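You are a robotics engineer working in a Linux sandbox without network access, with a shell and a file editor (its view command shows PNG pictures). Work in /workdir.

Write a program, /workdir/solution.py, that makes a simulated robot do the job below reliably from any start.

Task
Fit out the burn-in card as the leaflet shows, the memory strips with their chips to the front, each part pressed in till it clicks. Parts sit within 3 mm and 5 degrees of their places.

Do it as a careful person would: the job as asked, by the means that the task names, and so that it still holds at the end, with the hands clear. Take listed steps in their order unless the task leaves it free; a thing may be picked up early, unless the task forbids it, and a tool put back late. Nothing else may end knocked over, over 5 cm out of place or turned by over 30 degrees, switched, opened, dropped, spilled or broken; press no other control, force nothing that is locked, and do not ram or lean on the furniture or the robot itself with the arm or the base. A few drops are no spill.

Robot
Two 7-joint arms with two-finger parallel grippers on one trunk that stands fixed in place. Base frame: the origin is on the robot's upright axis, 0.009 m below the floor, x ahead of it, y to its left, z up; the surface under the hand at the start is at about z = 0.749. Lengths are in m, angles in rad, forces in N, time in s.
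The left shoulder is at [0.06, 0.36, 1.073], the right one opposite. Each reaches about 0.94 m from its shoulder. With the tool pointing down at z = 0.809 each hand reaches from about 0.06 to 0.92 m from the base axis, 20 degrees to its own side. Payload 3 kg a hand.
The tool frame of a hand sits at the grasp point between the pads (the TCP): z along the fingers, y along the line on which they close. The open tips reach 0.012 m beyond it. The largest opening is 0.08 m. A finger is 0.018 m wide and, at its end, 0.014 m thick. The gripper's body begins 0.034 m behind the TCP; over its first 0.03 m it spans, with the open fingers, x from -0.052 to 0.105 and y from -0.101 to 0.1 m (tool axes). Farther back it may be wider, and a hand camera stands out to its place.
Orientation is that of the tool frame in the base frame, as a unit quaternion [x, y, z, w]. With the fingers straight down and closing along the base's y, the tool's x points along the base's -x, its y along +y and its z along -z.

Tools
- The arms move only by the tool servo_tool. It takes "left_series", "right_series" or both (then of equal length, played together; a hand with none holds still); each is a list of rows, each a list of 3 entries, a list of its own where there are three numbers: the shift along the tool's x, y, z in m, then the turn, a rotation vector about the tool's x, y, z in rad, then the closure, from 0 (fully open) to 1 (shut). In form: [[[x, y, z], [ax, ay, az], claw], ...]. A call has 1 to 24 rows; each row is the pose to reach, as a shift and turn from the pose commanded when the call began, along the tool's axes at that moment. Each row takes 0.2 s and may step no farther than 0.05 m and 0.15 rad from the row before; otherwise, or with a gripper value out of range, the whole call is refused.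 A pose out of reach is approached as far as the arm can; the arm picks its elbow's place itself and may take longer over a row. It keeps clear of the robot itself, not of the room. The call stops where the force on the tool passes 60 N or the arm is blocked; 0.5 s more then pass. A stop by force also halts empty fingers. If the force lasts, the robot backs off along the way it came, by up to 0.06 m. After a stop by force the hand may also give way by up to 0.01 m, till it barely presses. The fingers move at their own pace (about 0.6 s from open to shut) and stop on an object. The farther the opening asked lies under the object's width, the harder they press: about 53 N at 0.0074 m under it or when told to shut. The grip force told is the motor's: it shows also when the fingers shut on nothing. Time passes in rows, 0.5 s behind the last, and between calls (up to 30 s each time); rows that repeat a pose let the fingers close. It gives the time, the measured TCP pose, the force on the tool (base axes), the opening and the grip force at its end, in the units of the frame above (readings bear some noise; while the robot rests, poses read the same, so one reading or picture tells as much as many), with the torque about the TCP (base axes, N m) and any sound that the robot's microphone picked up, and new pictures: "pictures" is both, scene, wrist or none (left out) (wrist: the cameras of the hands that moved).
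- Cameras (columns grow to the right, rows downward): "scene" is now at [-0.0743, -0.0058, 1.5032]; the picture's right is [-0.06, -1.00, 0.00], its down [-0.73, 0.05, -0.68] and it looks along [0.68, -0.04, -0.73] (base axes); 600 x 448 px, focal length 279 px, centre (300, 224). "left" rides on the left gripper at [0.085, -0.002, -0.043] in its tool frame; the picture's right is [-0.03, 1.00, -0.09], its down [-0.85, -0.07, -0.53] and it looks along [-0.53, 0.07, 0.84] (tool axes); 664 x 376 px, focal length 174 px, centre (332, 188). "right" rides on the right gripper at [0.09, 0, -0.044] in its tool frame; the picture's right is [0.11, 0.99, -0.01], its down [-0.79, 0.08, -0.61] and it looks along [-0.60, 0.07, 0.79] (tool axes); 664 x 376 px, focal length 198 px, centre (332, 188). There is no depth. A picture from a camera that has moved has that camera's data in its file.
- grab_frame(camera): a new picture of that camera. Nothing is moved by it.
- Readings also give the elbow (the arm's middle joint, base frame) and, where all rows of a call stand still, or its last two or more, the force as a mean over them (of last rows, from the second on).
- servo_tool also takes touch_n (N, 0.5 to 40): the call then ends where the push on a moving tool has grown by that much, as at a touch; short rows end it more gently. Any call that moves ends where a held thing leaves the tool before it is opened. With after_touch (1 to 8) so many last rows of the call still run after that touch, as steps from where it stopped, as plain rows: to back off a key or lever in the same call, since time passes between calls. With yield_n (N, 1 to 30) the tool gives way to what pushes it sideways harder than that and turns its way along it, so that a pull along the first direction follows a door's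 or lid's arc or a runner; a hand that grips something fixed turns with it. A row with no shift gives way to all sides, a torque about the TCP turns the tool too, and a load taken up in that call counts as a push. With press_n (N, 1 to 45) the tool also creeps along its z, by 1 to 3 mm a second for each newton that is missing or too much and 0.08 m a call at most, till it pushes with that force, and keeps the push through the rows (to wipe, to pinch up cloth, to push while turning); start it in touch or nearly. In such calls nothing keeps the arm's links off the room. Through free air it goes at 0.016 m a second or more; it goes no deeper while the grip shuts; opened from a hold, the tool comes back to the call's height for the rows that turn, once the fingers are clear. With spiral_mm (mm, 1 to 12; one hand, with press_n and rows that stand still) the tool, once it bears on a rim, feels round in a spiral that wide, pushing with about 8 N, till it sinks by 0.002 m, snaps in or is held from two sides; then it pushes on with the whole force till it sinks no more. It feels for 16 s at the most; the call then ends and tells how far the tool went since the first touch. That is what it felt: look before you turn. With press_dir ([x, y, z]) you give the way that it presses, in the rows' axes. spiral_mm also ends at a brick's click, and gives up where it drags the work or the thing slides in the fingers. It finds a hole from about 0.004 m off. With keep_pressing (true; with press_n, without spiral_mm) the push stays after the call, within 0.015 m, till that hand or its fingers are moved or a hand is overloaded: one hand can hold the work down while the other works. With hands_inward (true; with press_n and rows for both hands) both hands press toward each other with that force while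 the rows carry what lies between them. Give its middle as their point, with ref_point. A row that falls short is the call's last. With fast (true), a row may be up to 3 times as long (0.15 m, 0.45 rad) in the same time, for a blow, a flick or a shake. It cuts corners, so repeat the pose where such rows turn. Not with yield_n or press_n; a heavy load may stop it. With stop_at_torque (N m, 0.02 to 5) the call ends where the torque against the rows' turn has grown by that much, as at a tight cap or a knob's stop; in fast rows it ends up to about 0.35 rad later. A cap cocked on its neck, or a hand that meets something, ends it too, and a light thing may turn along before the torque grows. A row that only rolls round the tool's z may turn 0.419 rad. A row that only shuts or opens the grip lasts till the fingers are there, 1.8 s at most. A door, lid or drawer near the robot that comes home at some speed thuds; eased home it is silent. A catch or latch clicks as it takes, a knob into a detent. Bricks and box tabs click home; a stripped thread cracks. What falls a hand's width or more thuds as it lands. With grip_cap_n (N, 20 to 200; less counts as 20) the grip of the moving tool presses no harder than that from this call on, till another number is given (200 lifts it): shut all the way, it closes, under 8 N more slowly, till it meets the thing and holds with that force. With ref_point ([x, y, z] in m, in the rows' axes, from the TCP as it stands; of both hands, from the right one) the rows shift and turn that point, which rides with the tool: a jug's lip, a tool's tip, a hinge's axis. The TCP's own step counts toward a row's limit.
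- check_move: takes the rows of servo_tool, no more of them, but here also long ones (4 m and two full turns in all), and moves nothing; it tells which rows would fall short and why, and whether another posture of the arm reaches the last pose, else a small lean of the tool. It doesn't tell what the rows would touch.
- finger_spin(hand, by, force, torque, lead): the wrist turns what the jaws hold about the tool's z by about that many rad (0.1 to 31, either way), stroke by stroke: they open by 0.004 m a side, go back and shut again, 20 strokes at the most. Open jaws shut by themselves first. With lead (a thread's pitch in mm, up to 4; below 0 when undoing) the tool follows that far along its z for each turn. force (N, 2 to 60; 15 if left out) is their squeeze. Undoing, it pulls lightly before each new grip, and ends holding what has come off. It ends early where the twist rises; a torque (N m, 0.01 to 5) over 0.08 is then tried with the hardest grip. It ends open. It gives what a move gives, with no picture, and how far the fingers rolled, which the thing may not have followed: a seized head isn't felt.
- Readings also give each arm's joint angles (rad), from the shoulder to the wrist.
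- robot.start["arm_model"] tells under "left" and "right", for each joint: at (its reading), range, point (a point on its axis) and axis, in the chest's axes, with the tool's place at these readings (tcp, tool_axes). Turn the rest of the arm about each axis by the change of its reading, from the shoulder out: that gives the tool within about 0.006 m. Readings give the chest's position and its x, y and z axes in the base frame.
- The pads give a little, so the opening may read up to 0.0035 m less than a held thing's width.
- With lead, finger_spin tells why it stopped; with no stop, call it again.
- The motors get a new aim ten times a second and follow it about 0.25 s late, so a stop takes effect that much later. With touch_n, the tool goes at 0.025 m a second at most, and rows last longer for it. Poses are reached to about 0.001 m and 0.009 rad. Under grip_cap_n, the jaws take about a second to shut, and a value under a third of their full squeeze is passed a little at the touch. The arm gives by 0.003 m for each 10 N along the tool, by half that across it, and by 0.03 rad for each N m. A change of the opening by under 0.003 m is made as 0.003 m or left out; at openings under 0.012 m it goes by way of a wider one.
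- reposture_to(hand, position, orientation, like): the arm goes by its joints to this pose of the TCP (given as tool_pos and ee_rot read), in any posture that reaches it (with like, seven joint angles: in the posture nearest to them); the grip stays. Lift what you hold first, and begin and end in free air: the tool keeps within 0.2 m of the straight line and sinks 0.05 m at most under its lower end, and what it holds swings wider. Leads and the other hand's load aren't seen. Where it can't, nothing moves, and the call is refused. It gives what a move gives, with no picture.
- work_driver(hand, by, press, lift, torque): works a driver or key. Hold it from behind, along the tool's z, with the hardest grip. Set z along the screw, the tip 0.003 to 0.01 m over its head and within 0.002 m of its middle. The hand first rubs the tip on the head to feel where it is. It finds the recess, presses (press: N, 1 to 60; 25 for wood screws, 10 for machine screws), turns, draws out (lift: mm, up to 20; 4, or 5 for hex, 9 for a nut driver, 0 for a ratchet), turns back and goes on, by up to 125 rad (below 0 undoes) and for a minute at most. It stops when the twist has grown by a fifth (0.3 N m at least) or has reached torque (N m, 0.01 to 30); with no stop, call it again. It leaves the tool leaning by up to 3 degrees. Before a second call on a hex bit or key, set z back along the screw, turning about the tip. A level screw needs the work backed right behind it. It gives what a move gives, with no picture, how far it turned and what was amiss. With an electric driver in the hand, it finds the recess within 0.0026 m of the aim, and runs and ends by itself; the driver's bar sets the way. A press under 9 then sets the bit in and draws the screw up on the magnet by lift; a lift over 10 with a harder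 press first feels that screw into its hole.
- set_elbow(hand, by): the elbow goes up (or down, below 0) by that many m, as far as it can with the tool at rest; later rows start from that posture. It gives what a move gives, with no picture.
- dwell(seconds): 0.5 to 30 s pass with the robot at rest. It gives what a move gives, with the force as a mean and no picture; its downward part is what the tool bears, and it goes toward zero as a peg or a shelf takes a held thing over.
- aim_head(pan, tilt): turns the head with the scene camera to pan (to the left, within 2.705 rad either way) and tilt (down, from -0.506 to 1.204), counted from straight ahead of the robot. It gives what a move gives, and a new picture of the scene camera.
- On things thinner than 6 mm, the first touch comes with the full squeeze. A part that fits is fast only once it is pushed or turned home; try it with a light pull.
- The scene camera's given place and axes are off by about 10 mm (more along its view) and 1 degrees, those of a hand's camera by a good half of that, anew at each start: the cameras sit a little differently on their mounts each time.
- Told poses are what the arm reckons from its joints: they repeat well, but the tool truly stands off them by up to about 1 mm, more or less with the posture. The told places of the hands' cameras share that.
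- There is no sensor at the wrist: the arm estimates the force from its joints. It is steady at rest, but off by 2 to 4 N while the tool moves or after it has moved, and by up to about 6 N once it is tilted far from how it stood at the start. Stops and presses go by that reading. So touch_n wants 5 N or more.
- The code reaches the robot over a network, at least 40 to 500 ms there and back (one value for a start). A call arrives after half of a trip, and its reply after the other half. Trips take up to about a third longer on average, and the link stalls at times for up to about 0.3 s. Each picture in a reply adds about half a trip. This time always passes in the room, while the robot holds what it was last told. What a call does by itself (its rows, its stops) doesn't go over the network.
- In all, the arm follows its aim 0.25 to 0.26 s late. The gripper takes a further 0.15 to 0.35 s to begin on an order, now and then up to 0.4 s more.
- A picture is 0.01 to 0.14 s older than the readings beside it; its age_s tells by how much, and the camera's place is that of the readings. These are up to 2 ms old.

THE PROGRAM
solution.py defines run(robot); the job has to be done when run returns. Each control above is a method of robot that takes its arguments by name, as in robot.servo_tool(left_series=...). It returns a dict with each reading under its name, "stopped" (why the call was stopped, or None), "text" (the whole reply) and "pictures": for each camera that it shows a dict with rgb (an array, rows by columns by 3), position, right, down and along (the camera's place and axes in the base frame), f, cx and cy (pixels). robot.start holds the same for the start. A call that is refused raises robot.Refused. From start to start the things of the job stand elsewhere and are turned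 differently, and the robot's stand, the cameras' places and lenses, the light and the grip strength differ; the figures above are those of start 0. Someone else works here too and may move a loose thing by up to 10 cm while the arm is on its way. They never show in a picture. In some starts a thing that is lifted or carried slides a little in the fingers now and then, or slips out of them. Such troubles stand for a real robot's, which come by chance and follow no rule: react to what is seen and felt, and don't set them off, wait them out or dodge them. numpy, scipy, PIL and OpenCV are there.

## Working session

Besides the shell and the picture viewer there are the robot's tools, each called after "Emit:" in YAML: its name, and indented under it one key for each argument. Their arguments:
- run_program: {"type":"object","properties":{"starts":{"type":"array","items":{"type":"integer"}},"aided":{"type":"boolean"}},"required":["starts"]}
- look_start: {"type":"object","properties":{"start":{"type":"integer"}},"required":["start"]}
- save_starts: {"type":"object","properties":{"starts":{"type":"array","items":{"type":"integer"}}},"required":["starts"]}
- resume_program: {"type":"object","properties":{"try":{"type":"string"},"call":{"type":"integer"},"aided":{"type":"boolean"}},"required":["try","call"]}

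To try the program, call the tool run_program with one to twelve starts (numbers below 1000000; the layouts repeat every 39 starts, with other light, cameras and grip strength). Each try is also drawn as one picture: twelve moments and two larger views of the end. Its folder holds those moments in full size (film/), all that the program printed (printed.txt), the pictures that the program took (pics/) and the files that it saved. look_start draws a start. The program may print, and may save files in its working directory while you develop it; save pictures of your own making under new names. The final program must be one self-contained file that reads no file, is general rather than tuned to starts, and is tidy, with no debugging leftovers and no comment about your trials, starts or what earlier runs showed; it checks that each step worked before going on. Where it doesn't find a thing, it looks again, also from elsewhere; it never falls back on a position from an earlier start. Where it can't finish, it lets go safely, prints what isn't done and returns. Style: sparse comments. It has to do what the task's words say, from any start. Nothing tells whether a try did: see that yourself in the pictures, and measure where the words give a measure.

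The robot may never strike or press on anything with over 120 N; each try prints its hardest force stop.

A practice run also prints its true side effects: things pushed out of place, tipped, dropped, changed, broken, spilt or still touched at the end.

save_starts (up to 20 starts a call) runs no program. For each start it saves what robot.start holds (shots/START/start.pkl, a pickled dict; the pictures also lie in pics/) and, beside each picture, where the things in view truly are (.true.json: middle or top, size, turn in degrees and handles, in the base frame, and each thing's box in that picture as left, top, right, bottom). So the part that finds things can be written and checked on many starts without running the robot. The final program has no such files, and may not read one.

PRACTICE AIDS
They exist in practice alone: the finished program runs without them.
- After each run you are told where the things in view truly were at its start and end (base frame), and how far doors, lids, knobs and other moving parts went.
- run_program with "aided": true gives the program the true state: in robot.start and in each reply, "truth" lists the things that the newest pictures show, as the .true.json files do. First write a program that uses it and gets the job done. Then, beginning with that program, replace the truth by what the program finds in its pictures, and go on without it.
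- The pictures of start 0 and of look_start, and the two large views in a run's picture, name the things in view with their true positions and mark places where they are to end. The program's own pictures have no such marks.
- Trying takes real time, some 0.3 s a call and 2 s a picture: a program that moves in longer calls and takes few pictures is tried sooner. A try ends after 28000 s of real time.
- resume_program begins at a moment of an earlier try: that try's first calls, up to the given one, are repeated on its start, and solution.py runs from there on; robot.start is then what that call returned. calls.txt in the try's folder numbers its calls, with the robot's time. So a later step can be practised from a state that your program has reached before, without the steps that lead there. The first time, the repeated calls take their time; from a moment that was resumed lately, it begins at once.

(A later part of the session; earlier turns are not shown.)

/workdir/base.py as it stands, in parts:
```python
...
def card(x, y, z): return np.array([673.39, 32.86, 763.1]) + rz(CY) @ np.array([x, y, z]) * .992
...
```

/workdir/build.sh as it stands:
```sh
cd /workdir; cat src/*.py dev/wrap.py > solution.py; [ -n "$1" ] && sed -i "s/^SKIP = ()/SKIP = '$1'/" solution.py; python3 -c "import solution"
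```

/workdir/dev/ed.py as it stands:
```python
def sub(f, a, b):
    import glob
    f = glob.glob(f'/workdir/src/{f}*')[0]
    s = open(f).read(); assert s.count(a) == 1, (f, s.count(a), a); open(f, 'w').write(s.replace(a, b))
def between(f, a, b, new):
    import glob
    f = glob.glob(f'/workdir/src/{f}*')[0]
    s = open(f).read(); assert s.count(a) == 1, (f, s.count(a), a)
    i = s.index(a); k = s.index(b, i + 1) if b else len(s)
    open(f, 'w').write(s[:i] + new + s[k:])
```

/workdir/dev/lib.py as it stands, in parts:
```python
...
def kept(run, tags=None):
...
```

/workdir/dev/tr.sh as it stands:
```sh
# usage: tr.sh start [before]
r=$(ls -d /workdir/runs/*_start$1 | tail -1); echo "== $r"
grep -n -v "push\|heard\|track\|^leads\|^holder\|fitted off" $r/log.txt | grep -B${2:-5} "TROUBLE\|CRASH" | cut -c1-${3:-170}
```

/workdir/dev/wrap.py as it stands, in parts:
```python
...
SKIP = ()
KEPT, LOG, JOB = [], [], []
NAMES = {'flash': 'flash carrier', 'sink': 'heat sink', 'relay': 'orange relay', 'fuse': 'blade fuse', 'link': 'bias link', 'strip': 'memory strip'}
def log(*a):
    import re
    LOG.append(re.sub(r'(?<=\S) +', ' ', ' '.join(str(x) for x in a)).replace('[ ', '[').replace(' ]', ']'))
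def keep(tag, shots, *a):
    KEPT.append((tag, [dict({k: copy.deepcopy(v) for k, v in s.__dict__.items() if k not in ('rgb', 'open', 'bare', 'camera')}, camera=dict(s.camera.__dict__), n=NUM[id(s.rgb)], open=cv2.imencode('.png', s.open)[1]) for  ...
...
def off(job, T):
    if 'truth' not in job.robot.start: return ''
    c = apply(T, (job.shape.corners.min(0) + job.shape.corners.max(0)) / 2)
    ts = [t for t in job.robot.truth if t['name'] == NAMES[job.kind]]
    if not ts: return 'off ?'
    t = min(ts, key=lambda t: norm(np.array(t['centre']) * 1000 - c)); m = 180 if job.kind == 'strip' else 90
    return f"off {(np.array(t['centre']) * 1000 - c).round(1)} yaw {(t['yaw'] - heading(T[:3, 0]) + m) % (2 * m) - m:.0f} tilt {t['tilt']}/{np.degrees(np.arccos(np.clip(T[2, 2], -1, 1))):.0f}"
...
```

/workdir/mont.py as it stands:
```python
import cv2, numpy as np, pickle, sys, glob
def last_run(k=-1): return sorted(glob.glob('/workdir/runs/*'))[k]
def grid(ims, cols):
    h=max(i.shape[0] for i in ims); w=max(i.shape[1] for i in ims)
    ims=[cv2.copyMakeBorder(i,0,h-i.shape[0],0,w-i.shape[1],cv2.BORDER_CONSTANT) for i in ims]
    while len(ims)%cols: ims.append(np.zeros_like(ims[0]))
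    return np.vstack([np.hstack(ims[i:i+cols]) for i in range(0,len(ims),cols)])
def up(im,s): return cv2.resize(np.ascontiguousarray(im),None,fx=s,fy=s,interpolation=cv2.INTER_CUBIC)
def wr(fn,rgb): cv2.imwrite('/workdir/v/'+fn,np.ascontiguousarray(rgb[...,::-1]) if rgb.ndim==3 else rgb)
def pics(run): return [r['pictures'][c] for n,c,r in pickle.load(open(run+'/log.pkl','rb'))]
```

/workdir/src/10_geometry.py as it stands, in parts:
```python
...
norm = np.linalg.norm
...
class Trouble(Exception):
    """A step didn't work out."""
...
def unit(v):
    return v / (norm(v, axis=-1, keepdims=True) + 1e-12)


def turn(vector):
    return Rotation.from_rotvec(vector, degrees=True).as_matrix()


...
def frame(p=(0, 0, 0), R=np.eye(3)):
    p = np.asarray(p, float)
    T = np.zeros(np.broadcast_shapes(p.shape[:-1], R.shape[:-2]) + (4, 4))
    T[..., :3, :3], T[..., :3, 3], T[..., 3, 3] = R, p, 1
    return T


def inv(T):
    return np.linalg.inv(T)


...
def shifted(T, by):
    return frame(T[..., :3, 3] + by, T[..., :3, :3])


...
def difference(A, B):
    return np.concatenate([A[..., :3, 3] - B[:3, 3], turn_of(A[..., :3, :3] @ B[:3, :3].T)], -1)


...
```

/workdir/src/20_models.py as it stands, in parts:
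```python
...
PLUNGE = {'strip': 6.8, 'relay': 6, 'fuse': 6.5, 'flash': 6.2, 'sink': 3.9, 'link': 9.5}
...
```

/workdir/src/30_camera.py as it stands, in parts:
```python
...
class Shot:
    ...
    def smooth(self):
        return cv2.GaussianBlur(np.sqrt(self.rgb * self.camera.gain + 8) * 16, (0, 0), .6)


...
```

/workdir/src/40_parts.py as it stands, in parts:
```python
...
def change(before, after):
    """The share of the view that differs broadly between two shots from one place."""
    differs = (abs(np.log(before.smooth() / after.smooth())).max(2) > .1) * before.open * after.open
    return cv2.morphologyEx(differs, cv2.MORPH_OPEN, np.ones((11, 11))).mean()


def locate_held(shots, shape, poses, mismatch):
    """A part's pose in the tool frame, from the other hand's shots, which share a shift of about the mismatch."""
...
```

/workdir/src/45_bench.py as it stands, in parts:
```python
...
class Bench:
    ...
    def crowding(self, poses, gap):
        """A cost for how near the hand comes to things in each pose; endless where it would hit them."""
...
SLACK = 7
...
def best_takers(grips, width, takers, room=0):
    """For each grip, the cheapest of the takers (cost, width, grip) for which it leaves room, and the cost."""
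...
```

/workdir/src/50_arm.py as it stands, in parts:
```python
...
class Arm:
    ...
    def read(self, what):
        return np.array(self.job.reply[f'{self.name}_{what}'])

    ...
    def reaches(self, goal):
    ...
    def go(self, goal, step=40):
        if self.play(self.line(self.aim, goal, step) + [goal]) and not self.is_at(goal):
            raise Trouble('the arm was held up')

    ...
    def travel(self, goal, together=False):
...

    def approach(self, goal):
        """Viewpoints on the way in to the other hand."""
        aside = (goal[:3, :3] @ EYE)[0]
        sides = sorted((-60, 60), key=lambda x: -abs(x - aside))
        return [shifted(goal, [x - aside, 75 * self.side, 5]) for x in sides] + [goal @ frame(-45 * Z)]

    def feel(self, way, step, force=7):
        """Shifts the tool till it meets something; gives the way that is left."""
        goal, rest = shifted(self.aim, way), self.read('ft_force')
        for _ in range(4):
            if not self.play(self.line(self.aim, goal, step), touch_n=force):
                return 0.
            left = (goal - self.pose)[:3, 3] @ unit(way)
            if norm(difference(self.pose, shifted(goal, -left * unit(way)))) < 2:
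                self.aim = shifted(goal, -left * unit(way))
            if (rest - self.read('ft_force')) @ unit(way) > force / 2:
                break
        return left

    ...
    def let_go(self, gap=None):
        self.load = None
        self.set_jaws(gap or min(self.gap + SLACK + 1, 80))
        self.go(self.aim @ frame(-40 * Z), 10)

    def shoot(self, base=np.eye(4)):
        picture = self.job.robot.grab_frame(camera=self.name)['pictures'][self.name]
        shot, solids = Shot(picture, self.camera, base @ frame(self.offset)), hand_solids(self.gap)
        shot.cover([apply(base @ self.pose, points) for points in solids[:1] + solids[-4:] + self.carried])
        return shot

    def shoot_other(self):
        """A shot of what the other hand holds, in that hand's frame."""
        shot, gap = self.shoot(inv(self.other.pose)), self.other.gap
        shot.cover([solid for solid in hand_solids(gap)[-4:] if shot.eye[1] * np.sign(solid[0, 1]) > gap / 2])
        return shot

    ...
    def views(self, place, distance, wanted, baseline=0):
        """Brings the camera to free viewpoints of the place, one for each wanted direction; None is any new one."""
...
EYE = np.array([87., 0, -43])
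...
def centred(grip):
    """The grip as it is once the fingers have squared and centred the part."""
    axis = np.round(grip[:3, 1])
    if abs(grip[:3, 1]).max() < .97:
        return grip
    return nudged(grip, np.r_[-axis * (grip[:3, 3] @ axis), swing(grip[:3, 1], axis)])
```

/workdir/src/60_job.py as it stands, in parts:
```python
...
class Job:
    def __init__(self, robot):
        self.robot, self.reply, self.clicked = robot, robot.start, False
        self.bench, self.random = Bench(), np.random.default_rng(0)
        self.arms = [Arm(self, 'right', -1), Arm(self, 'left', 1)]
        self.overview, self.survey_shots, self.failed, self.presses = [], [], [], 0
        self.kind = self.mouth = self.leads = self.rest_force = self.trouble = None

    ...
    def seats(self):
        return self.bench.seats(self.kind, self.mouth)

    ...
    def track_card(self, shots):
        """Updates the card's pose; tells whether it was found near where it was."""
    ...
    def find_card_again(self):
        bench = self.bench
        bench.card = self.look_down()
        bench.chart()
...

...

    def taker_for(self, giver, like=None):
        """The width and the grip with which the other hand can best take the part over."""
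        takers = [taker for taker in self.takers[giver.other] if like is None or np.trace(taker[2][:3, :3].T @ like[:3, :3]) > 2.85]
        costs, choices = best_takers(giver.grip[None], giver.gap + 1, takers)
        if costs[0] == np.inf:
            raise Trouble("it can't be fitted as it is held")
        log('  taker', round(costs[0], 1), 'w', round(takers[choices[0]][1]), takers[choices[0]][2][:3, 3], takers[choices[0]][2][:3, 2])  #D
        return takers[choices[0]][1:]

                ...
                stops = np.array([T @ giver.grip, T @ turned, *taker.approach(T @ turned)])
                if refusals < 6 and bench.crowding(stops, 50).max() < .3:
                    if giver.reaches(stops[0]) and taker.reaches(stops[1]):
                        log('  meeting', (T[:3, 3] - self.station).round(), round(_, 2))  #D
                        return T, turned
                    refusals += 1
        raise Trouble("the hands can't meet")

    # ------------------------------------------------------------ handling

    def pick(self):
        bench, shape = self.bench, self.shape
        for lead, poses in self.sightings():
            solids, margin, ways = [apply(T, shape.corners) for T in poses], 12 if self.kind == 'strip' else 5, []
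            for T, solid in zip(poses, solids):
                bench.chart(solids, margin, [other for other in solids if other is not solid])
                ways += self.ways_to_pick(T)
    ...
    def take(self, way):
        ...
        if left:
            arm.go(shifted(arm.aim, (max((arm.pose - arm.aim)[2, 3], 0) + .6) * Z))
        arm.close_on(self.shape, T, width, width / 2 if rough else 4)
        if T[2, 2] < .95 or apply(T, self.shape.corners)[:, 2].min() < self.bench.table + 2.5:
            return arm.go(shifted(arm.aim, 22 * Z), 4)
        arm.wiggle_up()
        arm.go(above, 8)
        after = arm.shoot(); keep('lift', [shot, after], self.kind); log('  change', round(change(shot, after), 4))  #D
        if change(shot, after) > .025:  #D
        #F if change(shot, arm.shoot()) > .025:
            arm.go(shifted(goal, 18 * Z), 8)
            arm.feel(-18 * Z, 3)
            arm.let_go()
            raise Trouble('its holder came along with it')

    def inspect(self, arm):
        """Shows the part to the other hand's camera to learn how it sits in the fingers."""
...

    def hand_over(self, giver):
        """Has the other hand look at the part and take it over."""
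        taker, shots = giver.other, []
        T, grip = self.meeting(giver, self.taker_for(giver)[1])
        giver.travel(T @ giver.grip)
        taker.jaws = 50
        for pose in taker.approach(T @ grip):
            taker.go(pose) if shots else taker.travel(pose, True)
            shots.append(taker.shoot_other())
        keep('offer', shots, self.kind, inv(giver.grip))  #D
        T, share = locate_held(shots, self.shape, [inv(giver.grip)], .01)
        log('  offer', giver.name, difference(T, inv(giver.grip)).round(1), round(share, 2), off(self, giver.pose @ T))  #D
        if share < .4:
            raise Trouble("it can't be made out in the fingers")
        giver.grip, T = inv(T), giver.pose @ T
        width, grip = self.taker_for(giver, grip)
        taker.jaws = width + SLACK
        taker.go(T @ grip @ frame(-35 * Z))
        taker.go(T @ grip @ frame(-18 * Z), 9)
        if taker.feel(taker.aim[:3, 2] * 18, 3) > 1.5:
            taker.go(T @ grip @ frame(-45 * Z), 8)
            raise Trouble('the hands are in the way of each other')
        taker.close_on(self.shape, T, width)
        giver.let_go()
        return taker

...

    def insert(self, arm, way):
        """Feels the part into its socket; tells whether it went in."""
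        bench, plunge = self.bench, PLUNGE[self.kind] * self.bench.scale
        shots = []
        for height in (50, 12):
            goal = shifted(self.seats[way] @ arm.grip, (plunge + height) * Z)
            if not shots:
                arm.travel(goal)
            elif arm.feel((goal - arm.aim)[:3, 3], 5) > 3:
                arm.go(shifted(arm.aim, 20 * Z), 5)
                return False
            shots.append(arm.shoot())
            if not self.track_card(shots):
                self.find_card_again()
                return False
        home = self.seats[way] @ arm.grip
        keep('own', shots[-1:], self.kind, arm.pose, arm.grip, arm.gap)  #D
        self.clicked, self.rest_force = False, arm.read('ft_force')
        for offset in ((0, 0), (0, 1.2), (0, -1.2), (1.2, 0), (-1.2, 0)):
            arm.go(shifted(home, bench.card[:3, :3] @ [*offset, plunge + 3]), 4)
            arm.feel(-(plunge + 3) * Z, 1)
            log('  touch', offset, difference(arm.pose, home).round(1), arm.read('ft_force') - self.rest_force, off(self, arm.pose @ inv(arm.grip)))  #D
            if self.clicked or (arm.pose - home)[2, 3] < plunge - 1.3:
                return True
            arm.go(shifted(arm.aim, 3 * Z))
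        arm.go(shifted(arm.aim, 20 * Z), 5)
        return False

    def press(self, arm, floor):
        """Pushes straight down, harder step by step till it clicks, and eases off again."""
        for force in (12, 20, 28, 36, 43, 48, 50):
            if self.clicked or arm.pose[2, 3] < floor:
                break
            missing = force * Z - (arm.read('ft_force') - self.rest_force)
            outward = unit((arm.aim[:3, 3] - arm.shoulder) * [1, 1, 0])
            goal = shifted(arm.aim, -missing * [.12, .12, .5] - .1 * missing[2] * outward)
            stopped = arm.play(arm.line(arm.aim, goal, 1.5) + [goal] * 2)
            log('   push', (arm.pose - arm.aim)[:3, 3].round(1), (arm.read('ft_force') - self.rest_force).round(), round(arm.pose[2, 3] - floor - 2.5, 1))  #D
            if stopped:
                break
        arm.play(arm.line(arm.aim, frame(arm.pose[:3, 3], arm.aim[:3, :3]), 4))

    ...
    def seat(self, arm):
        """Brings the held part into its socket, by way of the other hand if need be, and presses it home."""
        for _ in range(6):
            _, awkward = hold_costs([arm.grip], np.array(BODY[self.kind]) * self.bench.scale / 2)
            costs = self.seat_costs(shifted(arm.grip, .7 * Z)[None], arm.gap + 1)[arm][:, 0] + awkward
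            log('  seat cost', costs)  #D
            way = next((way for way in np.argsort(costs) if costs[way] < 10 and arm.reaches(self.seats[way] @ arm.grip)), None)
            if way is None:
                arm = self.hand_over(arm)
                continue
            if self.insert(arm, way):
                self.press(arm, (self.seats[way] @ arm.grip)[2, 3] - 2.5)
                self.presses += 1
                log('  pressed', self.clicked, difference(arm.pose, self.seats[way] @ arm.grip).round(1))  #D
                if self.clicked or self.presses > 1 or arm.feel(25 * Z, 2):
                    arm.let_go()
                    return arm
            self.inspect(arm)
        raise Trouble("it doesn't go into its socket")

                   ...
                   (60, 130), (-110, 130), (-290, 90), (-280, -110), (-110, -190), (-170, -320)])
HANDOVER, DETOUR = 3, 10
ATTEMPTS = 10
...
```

View /workdir/v/a.png

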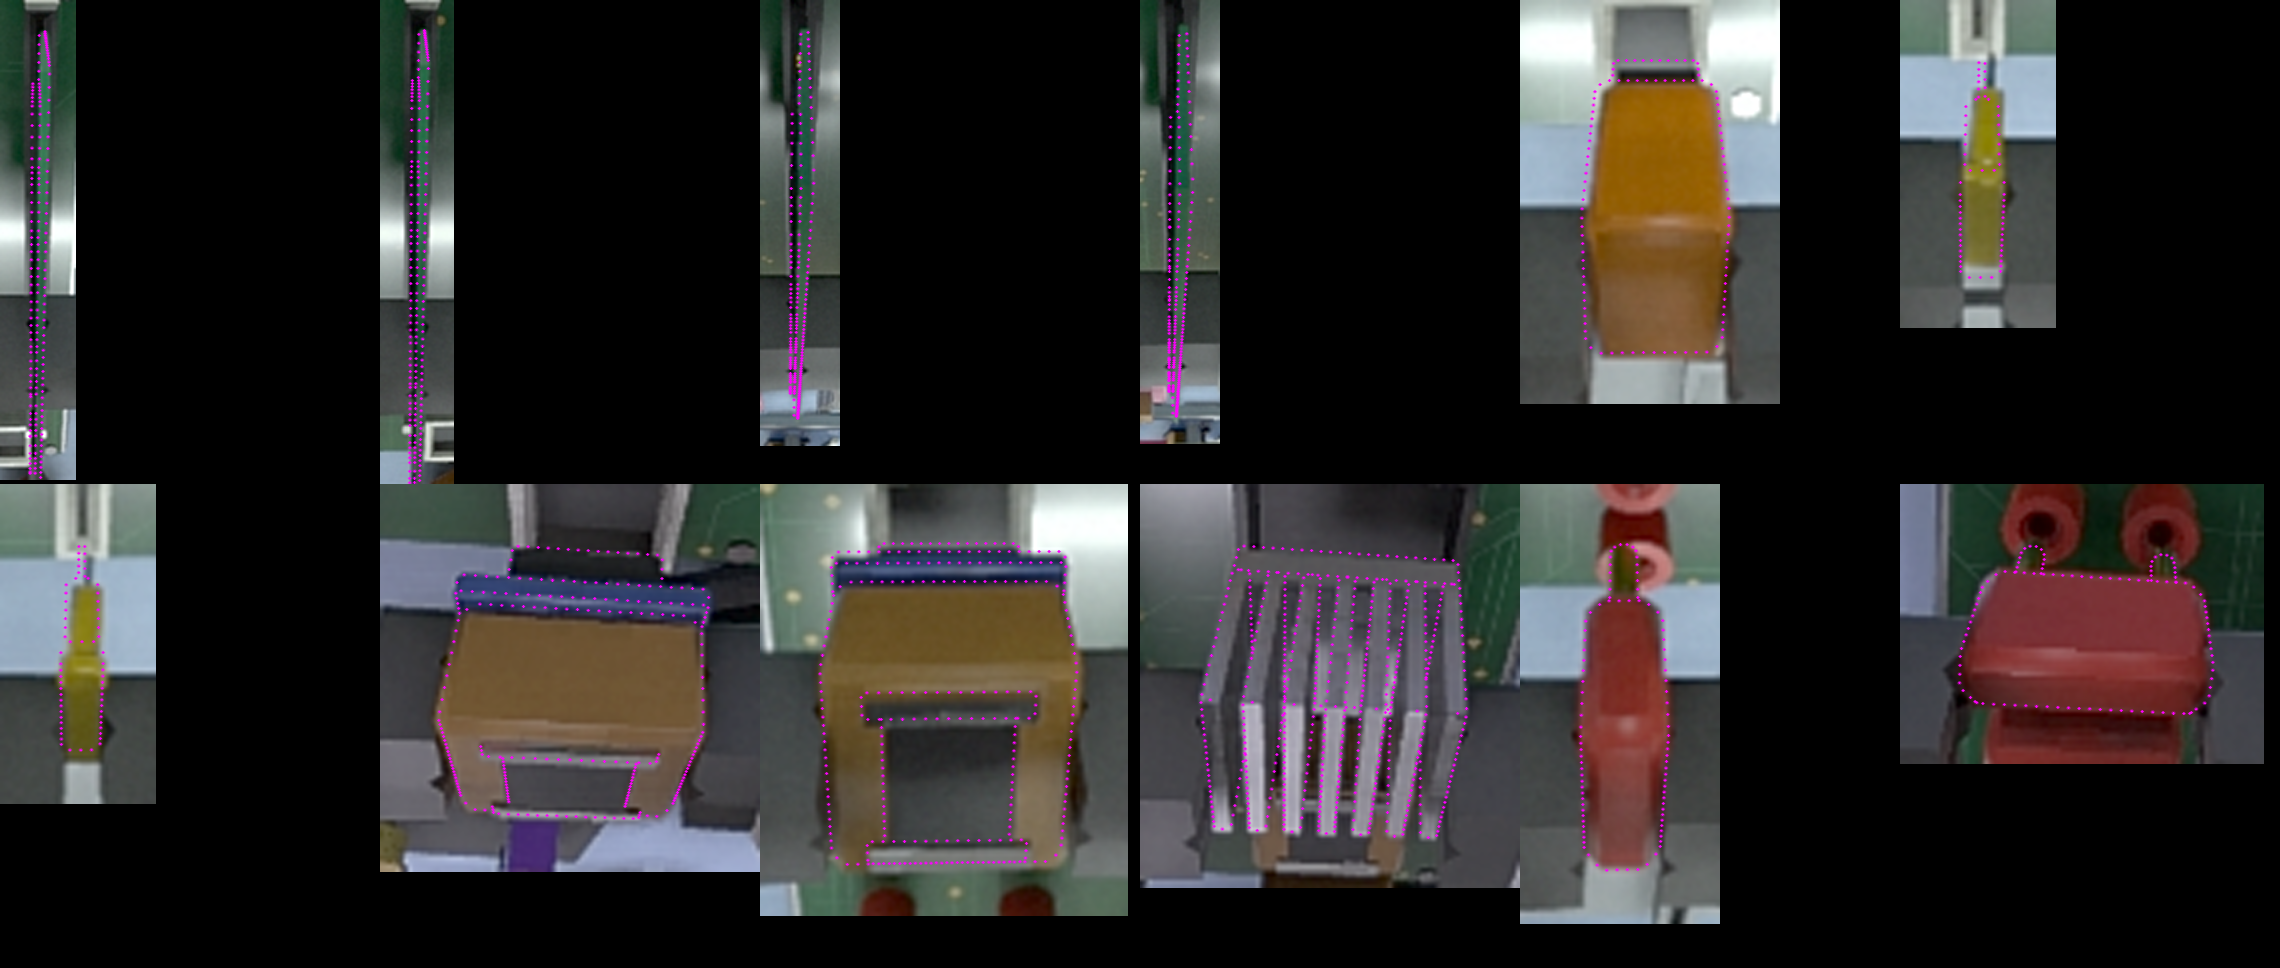

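```bash
cd /workdir && sh dev/tr.sh 1 7 190; sh dev/tr.sh 3 5 190 | grep -v touch | tail -n +8 | head -90
```

```text
== /workdir/runs/021_start1
128:fuse (83, -5, 7.8) t 835.0
129:  locate [800.55 163.33 738.11] 0.74 off [-0.8 -0.1 -0.1] yaw 0 tilt 87/90
130:  pick left 13.4 w 18 tilt 0 grip [0. -10. 10.] off [-0.8 -0.1 -0.1] yaw 0 tilt 87/90
131:  confirm [-0.16 -0.34 -0.03 -0.11] 0.8
132:  down True -3.0 [-1.8 -1.3 6.5]
133:  closed 18.1 17.5 34.9 [0.4 -0.7 0.6]
134:  seat cost [inf inf]
135:TROUBLE it can't be fitted as it is held
--
141:  confirm [-1.17 1.05 0.17 -0.07] 0.79
142:  down True 0.7 [0.1 0.3 0.5]
143:  closed 18.1 16.4 34.6 [0.1 0.4 0.4]
144:  seat cost [inf inf]
145:  taker 1.9 w 4 [0. 0. 12.8] [0. 0. -1.]
146:  meeting [0. 0. 70.] 0.28
147:  offer right [-0. -0.4 -2.2 -1. -6. 0.1] 0.82 off [-1.1 -0.8 -0.9] yaw -1 tilt 44/41
148:TROUBLE it can't be fitted as it is held
--
250:  reposture left [0.45 0.07 -0.73 2.26 -0.06 1.16 -0.26]
251:   -> [-0.12 0.05 -0.16 2.27 -0.09 1.16 -0.23]
252:  locate [803.48 -5.02 740.77] 0.86 off [-0.7 -0.3 0.2] yaw -0 tilt 90/90
253:  pick left 15.3 rough w 31 tilt 30 grip [-4.73 -9.7 -5.45] off [-0.7 -0.3 0.2] yaw -0 tilt 90/90
254:  confirm [0.02 -0.09 -0.09 0.16] 0.87
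255:  down True 1.7 [-0.3 1.1 0.7]
256:  closed 30.7 26.9 19.8 [0.1 1.1 0.4]
257:TROUBLE it has to be laid in the open first
147:   -> [-0.28 0.06 -0. 2.26 -0.1 1.16 -0.22]
148:! right [321. -242. 856.] None ['right hand out of reach, approached as far as the arm can: row 23 (row 23: joint 4 at its end (1 is at the shoulder); short by 0.015 m and 0.105 rad)']
149:! right [262. -152. 814.] None ['right hand out of reach, approached as far as the arm can: row 2 (row 2: joint 4 at its end (1 is at the shoulder); short by 0.007 m and 0.052 rad)']
150:! right [321. -242. 856.] None ['right hand out of reach, approached as far as the arm can: row 23 (row 23: joint 4 at its end (1 is at the shoulder); short by 0.015 m and 0.105 rad)']
151:! right [262. -152. 814.] None ['right hand out of reach, approached as far as the arm can: row 2 (row 2: joint 4 at its end (1 is at the shoulder); short by 0.008 m and 0.052 rad)']
152:TROUBLE the arm was held up
--
160:  closed 28.3 28.3 16.7 [-0.1 0.6 -0.2]
161:  seat cost [inf]
162:  taker 1.6 w 2 [3.42 0. 9.4] [-0.34 0. -0.94]
163:  meeting [-35. -60. 55.] 0.88
164:  offer right [0.6 1.6 0.8 1.2 -0. 0.1] 0.81 off [0.2 -1.9 -0.6] yaw -0 tilt 43/44
165:TROUBLE it can't be fitted as it is held
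--
171:  closed 28.3 28.3 18.3 [1.4 -0.1 0.3]
172:  seat cost [inf]
173:  taker 1.6 w 2 [3.42 0. 9.4] [-0.34 0. -0.94]
174:  meeting [-35. -60. 55.] 0.88
175:  offer right [15.5 2.3 -0.3 1.1 -0.1 0.6] 0.82 off [13.6 -5.3 -1.1] yaw -0 tilt 43/44
176:TROUBLE it can't be fitted as it is held
--
187:! right [247. -152. 815.] None ['right hand out of reach, approached as far as the arm can: row 2 (row 2: joint 4 at its end (1 is at the shoulder); short by 0.011 m and 0.07 rad)']
188:  reposture right [-1.49 0.15 1.23 2.26 -0.24 1.18 -0.11]
189:   -> [-0.28 0.06 -0. 2.26 -0.1 1.16 -0.22]
190:! right [310. -242. 856.] None ['right hand out of reach, approached as far as the arm can: row 23 (row 23: joint 4 at its end (1 is at the shoulder); short by 0.004 m and 0.017 rad)']
191:! right [247. -152. 815.] None ['right hand out of reach, approached as far as the arm can: row 2 (row 2: joint 4 at its end (1 is at the shoulder); short by 0.011 m and 0.07 rad)']
192:TROUBLE the arm was held up
--
205:! right [247. -152. 815.] None ['right hand out of reach, approached as far as the arm can: row 2 (row 2: joint 4 at its end (1 is at the shoulder); short by 0.011 m and 0.07 rad)']
206:  reposture right [-1.47 0.15 1.22 2.25 -0.25 1.19 -0.1]
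207:   -> [-0.2 0.06 -0.08 2.26 -0.1 1.17 -0.23]
208:! right [310. -242. 856.] None ['right hand out of reach, approached as far as the arm can: row 23 (row 23: joint 4 at its end (1 is at the shoulder); short by 0.005 m and 0.035 rad)']
209:! right [247. -152. 815.] None ['right hand out of reach, approached as far as the arm can: row 2 (row 2: joint 4 at its end (1 is at the shoulder); short by 0.011 m and 0.07 rad)']
210:TROUBLE the arm was held up
--
218:  closed 28.3 28.3 16.9 [0.3 0.6 -0.9]
219:  seat cost [inf]
220:  taker 1.6 w 2 [3.42 0. 9.4] [-0.34 0. -0.94]
221:  meeting [-35. -60. 55.] 0.88
222:  offer right [0.6 1.5 0.5 1.2 -0.1 0.3] 0.8 off [-0. -1. -1.2] yaw 1 tilt 43/44
223:TROUBLE it can't be fitted as it is held
--
229:  closed 28.3 28.3 17.4 [-0.7 0.3 -0.3]
230:  seat cost [inf]
231:  taker 1.6 w 2 [3.42 0. 9.4] [-0.34 0. -0.94]
232:  meeting [0. -60. 70.] 0.45
233:  offer right [0.6 1.3 0.2 1.2 -0.1 0.2] 0.74 off [-0.7 -0.8 -0.5] yaw 0 tilt 56/57
234:TROUBLE it can't be fitted as it is held
--
245:! right [247. -152. 815.] None ['right hand out of reach, approached as far as the arm can: row 2 (row 2: joint 4 at its end (1 is at the shoulder); short by 0.011 m and 0.07 rad)']
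246:  reposture right [-1.44 0.13 1.17 2.27 -0.22 1.17 -0.12]
247:   -> [-0.21 0.06 -0.07 2.26 -0.1 1.16 -0.23]
248:! right [310. -242. 856.] None ['right hand out of reach, approached as far as the arm can: row 23 (row 23: joint 4 at its end (1 is at the shoulder); short by 0.004 m and 0.017 rad)']
249:! right [247. -152. 815.] None ['right hand out of reach, approached as far as the arm can: row 2 (row 2: joint 4 at its end (1 is at the shoulder); short by 0.011 m and 0.07 rad)']
250:TROUBLE the arm was held up
--
263:! right [247. -152. 815.] None ['right hand out of reach, approached as far as the arm can: row 2 (row 2: joint 4 at its end (1 is at the shoulder); short by 0.011 m and 0.07 rad)']
264:  reposture right [-2.1 -0.22 1.8 2.26 0.12 1.17 -0.4]
265:   -> [-0.27 0.05 -0.01 2.27 -0.1 1.16 -0.22]
266:! right [310. -242. 860.] None ['right hand out of reach, approached as far as the arm can: row 23 (row 23: joint 4 at its end (1 is at the shoulder); short by 0.007 m and 0.035 rad)']
267:! right [247. -152. 815.] None ['right hand out of reach, approached as far as the arm can: row 2 (row 2: joint 4 at its end (1 is at the shoulder); short by 0.012 m and 0.07 rad)']
268:TROUBLE the arm was held up
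--
278:  closed 28.3 28.3 16.7 [-0.2 -0.5 -0.1]
279:  seat cost [inf]
280:  taker 1.6 w 2 [3.42 0. 9.4] [-0.34 0. -0.94]
281:  meeting [0. -60. 70.] 0.45
282:  offer right [0.5 1.8 0.5 1.2 -0.1 0.1] 0.78 off [-0.4 -1.9 -1.5] yaw 0 tilt 57/58
283:TROUBLE it can't be fitted as it is held
--
289:  closed 28.3 28.0 17.9 [-0.6 -0.5 0.4]
290:  seat cost [inf]
291:  taker 1.6 w 2 [3.42 0. 9.4] [-0.34 0. -0.94]
292:  meeting [-35. -60. 55.] 0.88
293:  offer right [0.8 1.3 0.7 1.2 -0.3 0.1] 0.78 off [-0. -2. -0.7] yaw 0 tilt 43/44
294:TROUBLE it can't be fitted as it is held
--
305:! right [247. -152. 815.] None ['right hand out of reach, approached as far as the arm can: row 2 (row 2: joint 4 at its end (1 is at the shoulder); short by 0.011 m and 0.07 rad)']
306:  reposture right [-1.56 0.2 1.3 2.25 -0.29 1.2 -0.07]
307:   -> [-0.33 0.06 0.05 2.26 -0.11 1.17 -0.22]
308:! right [310. -242. 860.] None ['right hand out of reach, approached as far as the arm can: row 23 (row 23: joint 4 at its end (1 is at the shoulder); short by 0.007 m and 0.035 rad)']
309:! right [247. -152. 815.] None ['right hand out of reach, approached as far as the arm can: row 2 (row 2: joint 4 at its end (1 is at the shoulder); short by 0.011 m and 0.07 rad)']
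310:TROUBLE the arm was held up
--
323:! right [247. -152. 815.] None ['right hand out of reach, approached as far as the arm can: row 2 (row 2: joint 4 at its end (1 is at the shoulder); short by 0.012 m and 0.07 rad)']
324:  reposture right [-2.07 -0.22 1.77 2.27 0.11 1.16 -0.39]
325:   -> [-0.34 0.05 0.06 2.26 -0.1 1.16 -0.22]
326:! right [310. -242. 861.] None ['right hand out of reach, approached as far as the arm can: row 23 (row 23: joint 4 at its end (1 is at the shoulder); short by 0.006 m and 0.035 rad)']
327:! right [247. -152. 815.] None ['right hand out of reach, approached as far as the arm can: row 2 (row 2: joint 4 at its end (1 is at the shoulder); short by 0.011 m and 0.07 rad)']
328:TROUBLE the arm was held up
```

```bash
cd /workdir && sed -n '/^relay/,/pressed/p' runs/021_start3/log.txt | grep -v "push\|track" | cut -c1-210 | head -40; sed -n '/^fuse (83, -5/,/pressed/p' runs/021_start3/log.txt | grep -v "push\|track" | cut -c1-210 | head -24
```

```text
relay (83, 60, 7.3) t 2806.5
  locate [386.19 -2.91 765.] 0.24 off [16.1 -287.1 -7.2] yaw 65 tilt 90/14
TROUBLE it wasn't found where a hand can take it
relay (83, 60, 7.3) t 2860.2
holder [653.7 -236.9 747.8] 0.56 28
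leads [([421.0, -101.0], 0.52), ([405.0, -288.0], 0.82), ([464.0, -109.0], 0.27), ([582.0, -360.0], 0.23), ([612.0, -229.0], 0.56)]
  locate [405.49 -288.46 754.96] 0.74 off [-0.2 0.1 0.1] yaw 0 tilt 90/88
  pick right 8.8 w 21 tilt 19 grip [0. 9.27 -9.4] off [-0.2 0.1 0.1] yaw 0 tilt 90/88
  confirm [0.25 0.24 -0.08 -0.18] 0.66
  down True 0.9 [-0.1 -2.2 -0.8]
  closed 21.5 21.0 46.1 [0.6 -2.2 -1.9]
  seat cost [inf inf]
  taker 2.3 w 21 [0. -2.38 13.49] [0. 0.17 -0.98]
  meeting [0. -60. 55.] 0.54
  offer right [-0.8 -0.5 0.4 -2.3 8.6 0.5] 0.85 off [-0.6 -1. -0.7] yaw 4 tilt 35/42
  taker 1.6 w 21 [0. 0. 12.8] [0. 0. -1.]
  closed 21.5 21.0 46.0 [4. 1.3 1.3]
  seat cost [inf inf]
TROUBLE it can't be fitted as it is held
relay (83, 60, 7.3) t 3029.6
  locate [337.74 113.32 764.04] 0.69 off [0.3 -0.3 -0.2] yaw 1 tilt 0/0
  pick right 1.4 w 15 tilt 10 grip [-0.96 0. 5.42] off [0.3 -0.3 -0.2] yaw 1 tilt 0/0
  confirm [0.15 0.13 -0.05 0.19] 0.74
  down False 0.0 [-1.1 0.8 -1.1]
  closed 15.3 15.0 46.0 [-0.9 0.7 -1.1]
  seat cost [1.06 2.11]
  touch (0, 0) [0.5 0.9 3.9 -0. -0. -0.1] [0.5 0.9 0.9] off [-0.2 -0.4 -0.6] yaw -0 tilt 0/0
  heard snap
! right [659. -82. 766.] stopped in row 3 (right hand): the force on the tool passed its limit at 69 N (the readings are from after the stop); the commanded pose is now the measured one []
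  pressed True [-0.7 0.2 -0.7 0.3 -0.4 -0.]
fuse (83, -5, 7.8) t 3251.7
  locate [754.57 -84.14 749.24] 0.76 off [-0.5 -1. -0.1] yaw 1 tilt 87/87
  pick right 13.9 rough w 18 tilt 0 grip [-0.05 -11.34 -2.56] off [-0.5 -1. -0.1] yaw 1 tilt 87/87
  confirm [0.51 -0.89 0.02 -0.13] 0.83
  down True -3.0 [-0.3 1.3 2.3]
  closed 18.1 11.0 19.2 [-0.6 0.3 1.]
TROUBLE it has to be laid in the open first
fuse (83, -5, 7.8) t 3291.9
  locate [342.84 112.18 749.91] 0.78 off [-0.1 -0.8 -0.8] yaw 0 tilt 87/87
  pick right 8.2 w 17 tilt 3 grip [0. -10. -10.] off [-0.1 -0.8 -0.8] yaw 0 tilt 87/87
  confirm [-0.24 -0.04 -0.01 0.06] 0.8
  down True 1.0 [1.1 -0.1 -0.4]
  closed 17.1 15.5 46.0 [0.7 -0.2 -0.1]
  seat cost [inf inf]
  taker 2.2 w 4 [0. 0. 12.8] [0. 0. -1.]
  meeting [-35. -60. 55.] 0.62
  offer right [-0.4 -0.7 0.4 -2.3 -0.7 2.6] 0.73 off [-0.1 -0.9 -0.7] yaw 1 tilt 44/45
  taker 2.2 w 4 [0. 0. 12.8] [0. 0. -1.]
  closed 4.1 3.7 46.0 [2.3 2.2 2.2]
  seat cost [1.91 inf]
  reposture right [-1.69 0.39 1.47 2.25 -0.47 1.26 0.08]
   -> [-0.29 0.06 0.01 2.26 -0.1 1.17 -0.23]
  touch (0, 0) [0.1 -0.3 1.7 0.3 0.3 -0.3] [1.7 -1.5 4.5] off [0.4 -0. -0.8] yaw -0 tilt 3/0
  heard snap
```

```bash
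cd /workdir/dev && python3 - <<'E'
from ed import *
between('60', "    def taker_for(self", "    # ------------------------------------------------------------ handling", '''    def taker_for(self, giver, suits, room):
        """The cost, width and grip with which the other hand can best take the part over, if there is one."""
        takers = [taker for taker in self.takers[giver.other] if suits(taker[2])]
        costs, choices = best_takers(giver.grip[None], giver.gap + 1, takers, room)
        return (costs[0], *takers[choices[0]][1:]) if costs[0] < np.inf else None

    def meeting(self, giver):
        """A low, free pose of the part for handing it over, and the other hand's grip on it."""
        taker, options = giver.other, []
        leans = np.array(list(itertools.product((-15, 0, 15), (-30, -15, 0, 15), (-30, 0, 30))))
        shifts = np.array(list(itertools.product((-35, 0, 25, 70), range(-120, 121, 60), (55, 70, 90, 125))))
        extra = np.add.outer(norm(shifts[:, :2], axis=1) / 400 + shifts[:, 2] / 50, norm(leans, axis=1) / 100).ravel()
        offers = [self.taker_for(giver, lambda grip: grip[:3, 1] @ axis > .9, -.4) for axis in (X, Y, Z, -X, -Y, -Z)]
        for cost, _, grip in filter(None, offers):
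            a, b = giver.grip[:3, 2], grip[:3, 2]
            up, across = -unit(a + b), unit(b - a) * giver.side
            poses = frame(self.station + shifts[:, None], turn(leans) @ np.array([np.cross(across, up), across, up])).reshape(-1, 4, 4)
            strain = np.max([giver.strain(poses @ giver.grip), *map(taker.strain, [poses @ grip, *taker.approach(poses @ grip)])], 0)
            options += [(strain[k] + extra[k] + cost / 3, poses[k], grip) for k in np.flatnonzero(strain < .9)]
        options.sort(key=lambda option: option[0])
        free = ((T, grip) for _, T, grip in options[:100] + options[100:2000:10]
                if self.bench.crowding(np.array([T @ giver.grip, T @ grip, *taker.approach(T @ grip)]), 50).max() < .3)
        for T, grip in itertools.islice(free, 0, 40, 4):
            if giver.reaches(T @ giver.grip) and taker.reaches(T @ grip):
                log('  meeting', (T[:3, 3] - self.station).round(), [o and round(float(o[0]), 1) for o in offers], grip[:3, 3], grip[:3, 2])  #D
                return T, grip
        log('  offers', [o and round(float(o[0]), 1) for o in offers], len(options))  #D
        raise Trouble("it can't be fitted as it is held")

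''')
between('60', "    def hand_over(self", "        taker.jaws = width + SLACK", '''    def hand_over(self, giver):
        """Has the other hand look at the part and take it over if it can; gives the arm that then holds it."""
        taker, shots = giver.other, []
        T, planned = self.meeting(giver)
        giver.travel(T @ giver.grip)
        taker.jaws, views = 50, taker.approach(T @ planned)
        taker.travel(views[0], together=True)
        for view in views:
            taker.go(view)
            shots.append(taker.shoot_other())
        keep('offer', shots, self.kind, inv(giver.grip))  #D
        T, share = locate_held(shots, self.shape, [inv(giver.grip)], .01)
        log('  offer', giver.name, difference(T, inv(giver.grip)).round(1), round(share, 2), off(self, giver.pose @ T))  #D
        if share < .45:
            taker.go(views[0])
            self.inspect(giver)
            return giver
        giver.grip, T = centred(inv(T)), giver.pose @ T
        offer = self.taker_for(giver, lambda grip: norm(difference(grip, planned)[3:]) < 22, -.9)
        if not offer:
            taker.go(views[0])
            return giver
        _, width, grip = offer
        log('  taker', round(_, 1), 'w', round(width), grip[:3, 3], grip[:3, 2])  #D
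''')
between('50', "    def approach(self", "    def feel(", '''    def approach(self, goal):
        """Viewpoints on the way in to the other hand."""
        aside = (goal[..., :3, :3] @ EYE) * X
        return [shifted(goal, x * unit(aside) - aside + [0, 75 * self.side, 5]) for x in (-60, 60)] + [goal @ frame(-45 * Z)]

''')
sub('50', "min(self.gap + SLACK + 1, 80)", "min(self.gap + SLACK - .5, 80)")
between('60', "    def insert(self", "    def press(self", '''    def hover(self, arm, way):
        """Brings the part close over its socket, looking where the card now is; tells whether it got there."""
        plunge, shots = PLUNGE[self.kind] * self.bench.scale, []
        arm.travel(shifted(self.seats[way] @ arm.grip, (plunge + 50) * Z))
        for height in (12, 5):
            shots.append(arm.shoot())
            if not self.track_card(shots):
                self.find_card_again()
                return False
            goal = shifted(self.seats[way] @ arm.grip, (plunge + height) * Z)
            drop = (goal - arm.aim)[:3, 3] * Z
            if norm(difference(shifted(arm.aim, drop), goal)) > 1.5:
                arm.go(shifted(goal, -drop), 12)
            if arm.feel(drop, 4) > 2:
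                arm.go(shifted(arm.aim, 20 * Z), 5)
                return False
        return True

    def insert(self, arm, way):
        """Feels the part into its socket and presses it; tells whether it may be let go there."""
        home, plunge = self.seats[way] @ arm.grip, PLUNGE[self.kind] * self.bench.scale
        self.clicked, self.rest_force, self.insertions = False, arm.read('ft_force'), self.insertions + 1
        # A strip's slot has a wide, tight funnel: it wants a push, not a search.
        for k, offset in enumerate(SEARCH[:1] if self.kind == 'strip' else SEARCH):
            if k:
                arm.go(shifted(arm.aim, 4 * Z))
            arm.go(shifted(home, self.bench.card[:3, :3] @ [*offset, plunge + 4]), 4)
            arm.feel(-(plunge + 4) * Z, 1)
            log('  touch', offset, difference(arm.pose, home).round(1), arm.read('ft_force') - self.rest_force, off(self, arm.pose @ inv(arm.grip)))  #D
            entered = self.clicked or (arm.pose - home)[2, 3] < plunge - 1.6
            if entered:
                break
        if entered or (self.kind == 'strip' or self.insertions > 1) and (arm.pose - home)[2, 3] < plunge + 3:
            self.press(arm, home[2, 3] - 2.5)
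            log('  pressed', self.clicked, difference(arm.pose, home).round(1))  #D
        return self.clicked or entered and self.insertions > 1 or arm.feel(25 * Z, 2, 12) > 15

''')
between('60', "            if self.insert(arm, way):", "            self.inspect(arm)", '''            if self.hover(arm, way) and self.insert(arm, way):
                arm.let_go()
                return arm
''')
sub('60', "arm.gap + 1)[arm][:, 0] + awkward", "arm.gap - 2)[arm][:, 0] + awkward")
import re
s=open('/workdir/src/60_job.py').read().replace('.presses','.insertions').replace("HANDOVER, DETOUR =","SEARCH = [(0, 0), (0, -1.2), (0, 1.2), (1.2, 0), (-1.2, 0), (0, 0)]\nHANDOVER, DETOUR =")
open('/workdir/src/60_job.py','w').write(s)
sub('60', "if change(shot, after) > .025:  #D", "if change(shot, after) > .04:  #D")
sub('60', "#F if change(shot, arm.shoot()) > .025:", "#F if change(shot, arm.shoot()) > .04:")
E
cat > t3.py <<'E'
from lib import *
ims=[]
for st in (1,3):
    scale,K=kept(st,['lift'])
    for (a,b),kind in K[:2]:
        d=(abs(np.log(a.smooth()/b.smooth())).max(2)>.1)*a.open*b.open
        m=cv2.morphologyEx(d,cv2.MORPH_OPEN,np.ones((11,11)))
        c=b.rgb.copy(); c[m>0]=(255,0,255); c[b.open==0]//=2
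        ims+=[a.rgb,b.rgb,c]
wr('a.png',cv2.resize(grid(ims,3),None,fx=.8,fy=.8,interpolation=cv2.INTER_AREA))
E
python3 t3.py
```

```text
(no output)
```

View /workdir/v/a.png

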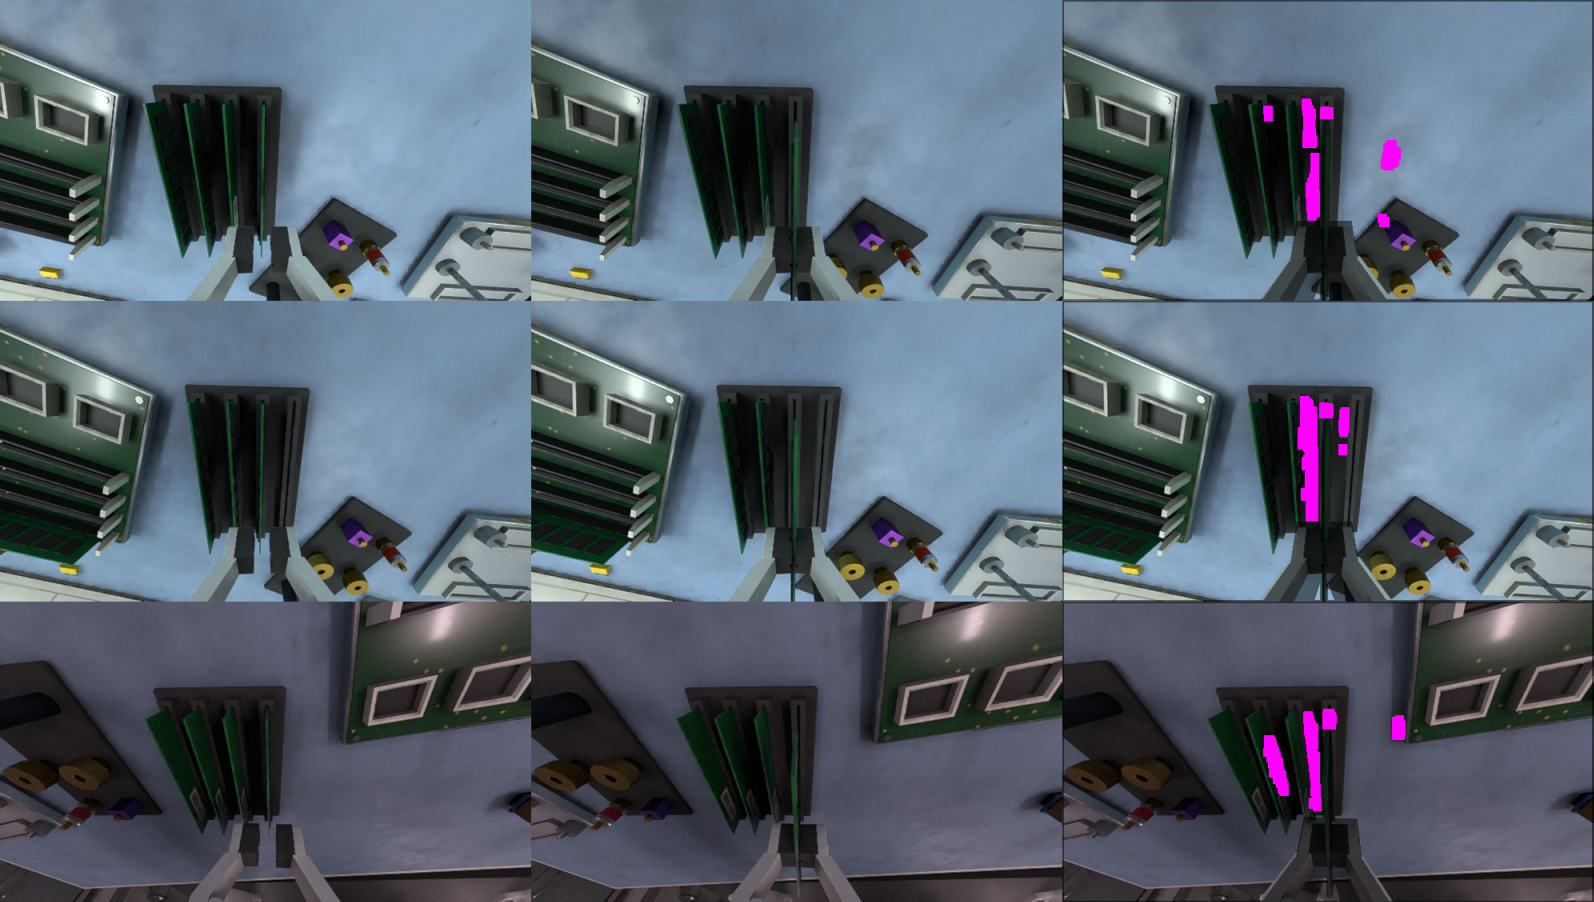

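```bash
cd /workdir/dev && python3 - <<'E'
from ed import *
sub('40', '"""The share of the view that differs broadly between two shots from one place."""', '"""The share of the view in which the mat got covered between two shots from one place."""')
sub('40', "* before.open * after.open", "* before.bare * after.open")
sub('60', "if change(shot, after) > .04:  #D", "if change(shot, after) > .02:  #D")
sub('60', "#F if change(shot, arm.shoot()) > .04:", "#F if change(shot, arm.shoot()) > .02:")
sub('60', "                job.failed, job.insertions = [], 0; continue  #D", "                job.failed, job.insertions, FAILS[:] = [], 0, FAILS + [1]  #D\n                if len(FAILS) < 2: continue  #D")
E
sed -i 's/^KEPT, LOG, JOB = \[\], \[\], \[\]/KEPT, LOG, JOB, FAILS = [], [], [], []/' wrap.py; cd .. && sh build.sh
```

```text
(no output)
```

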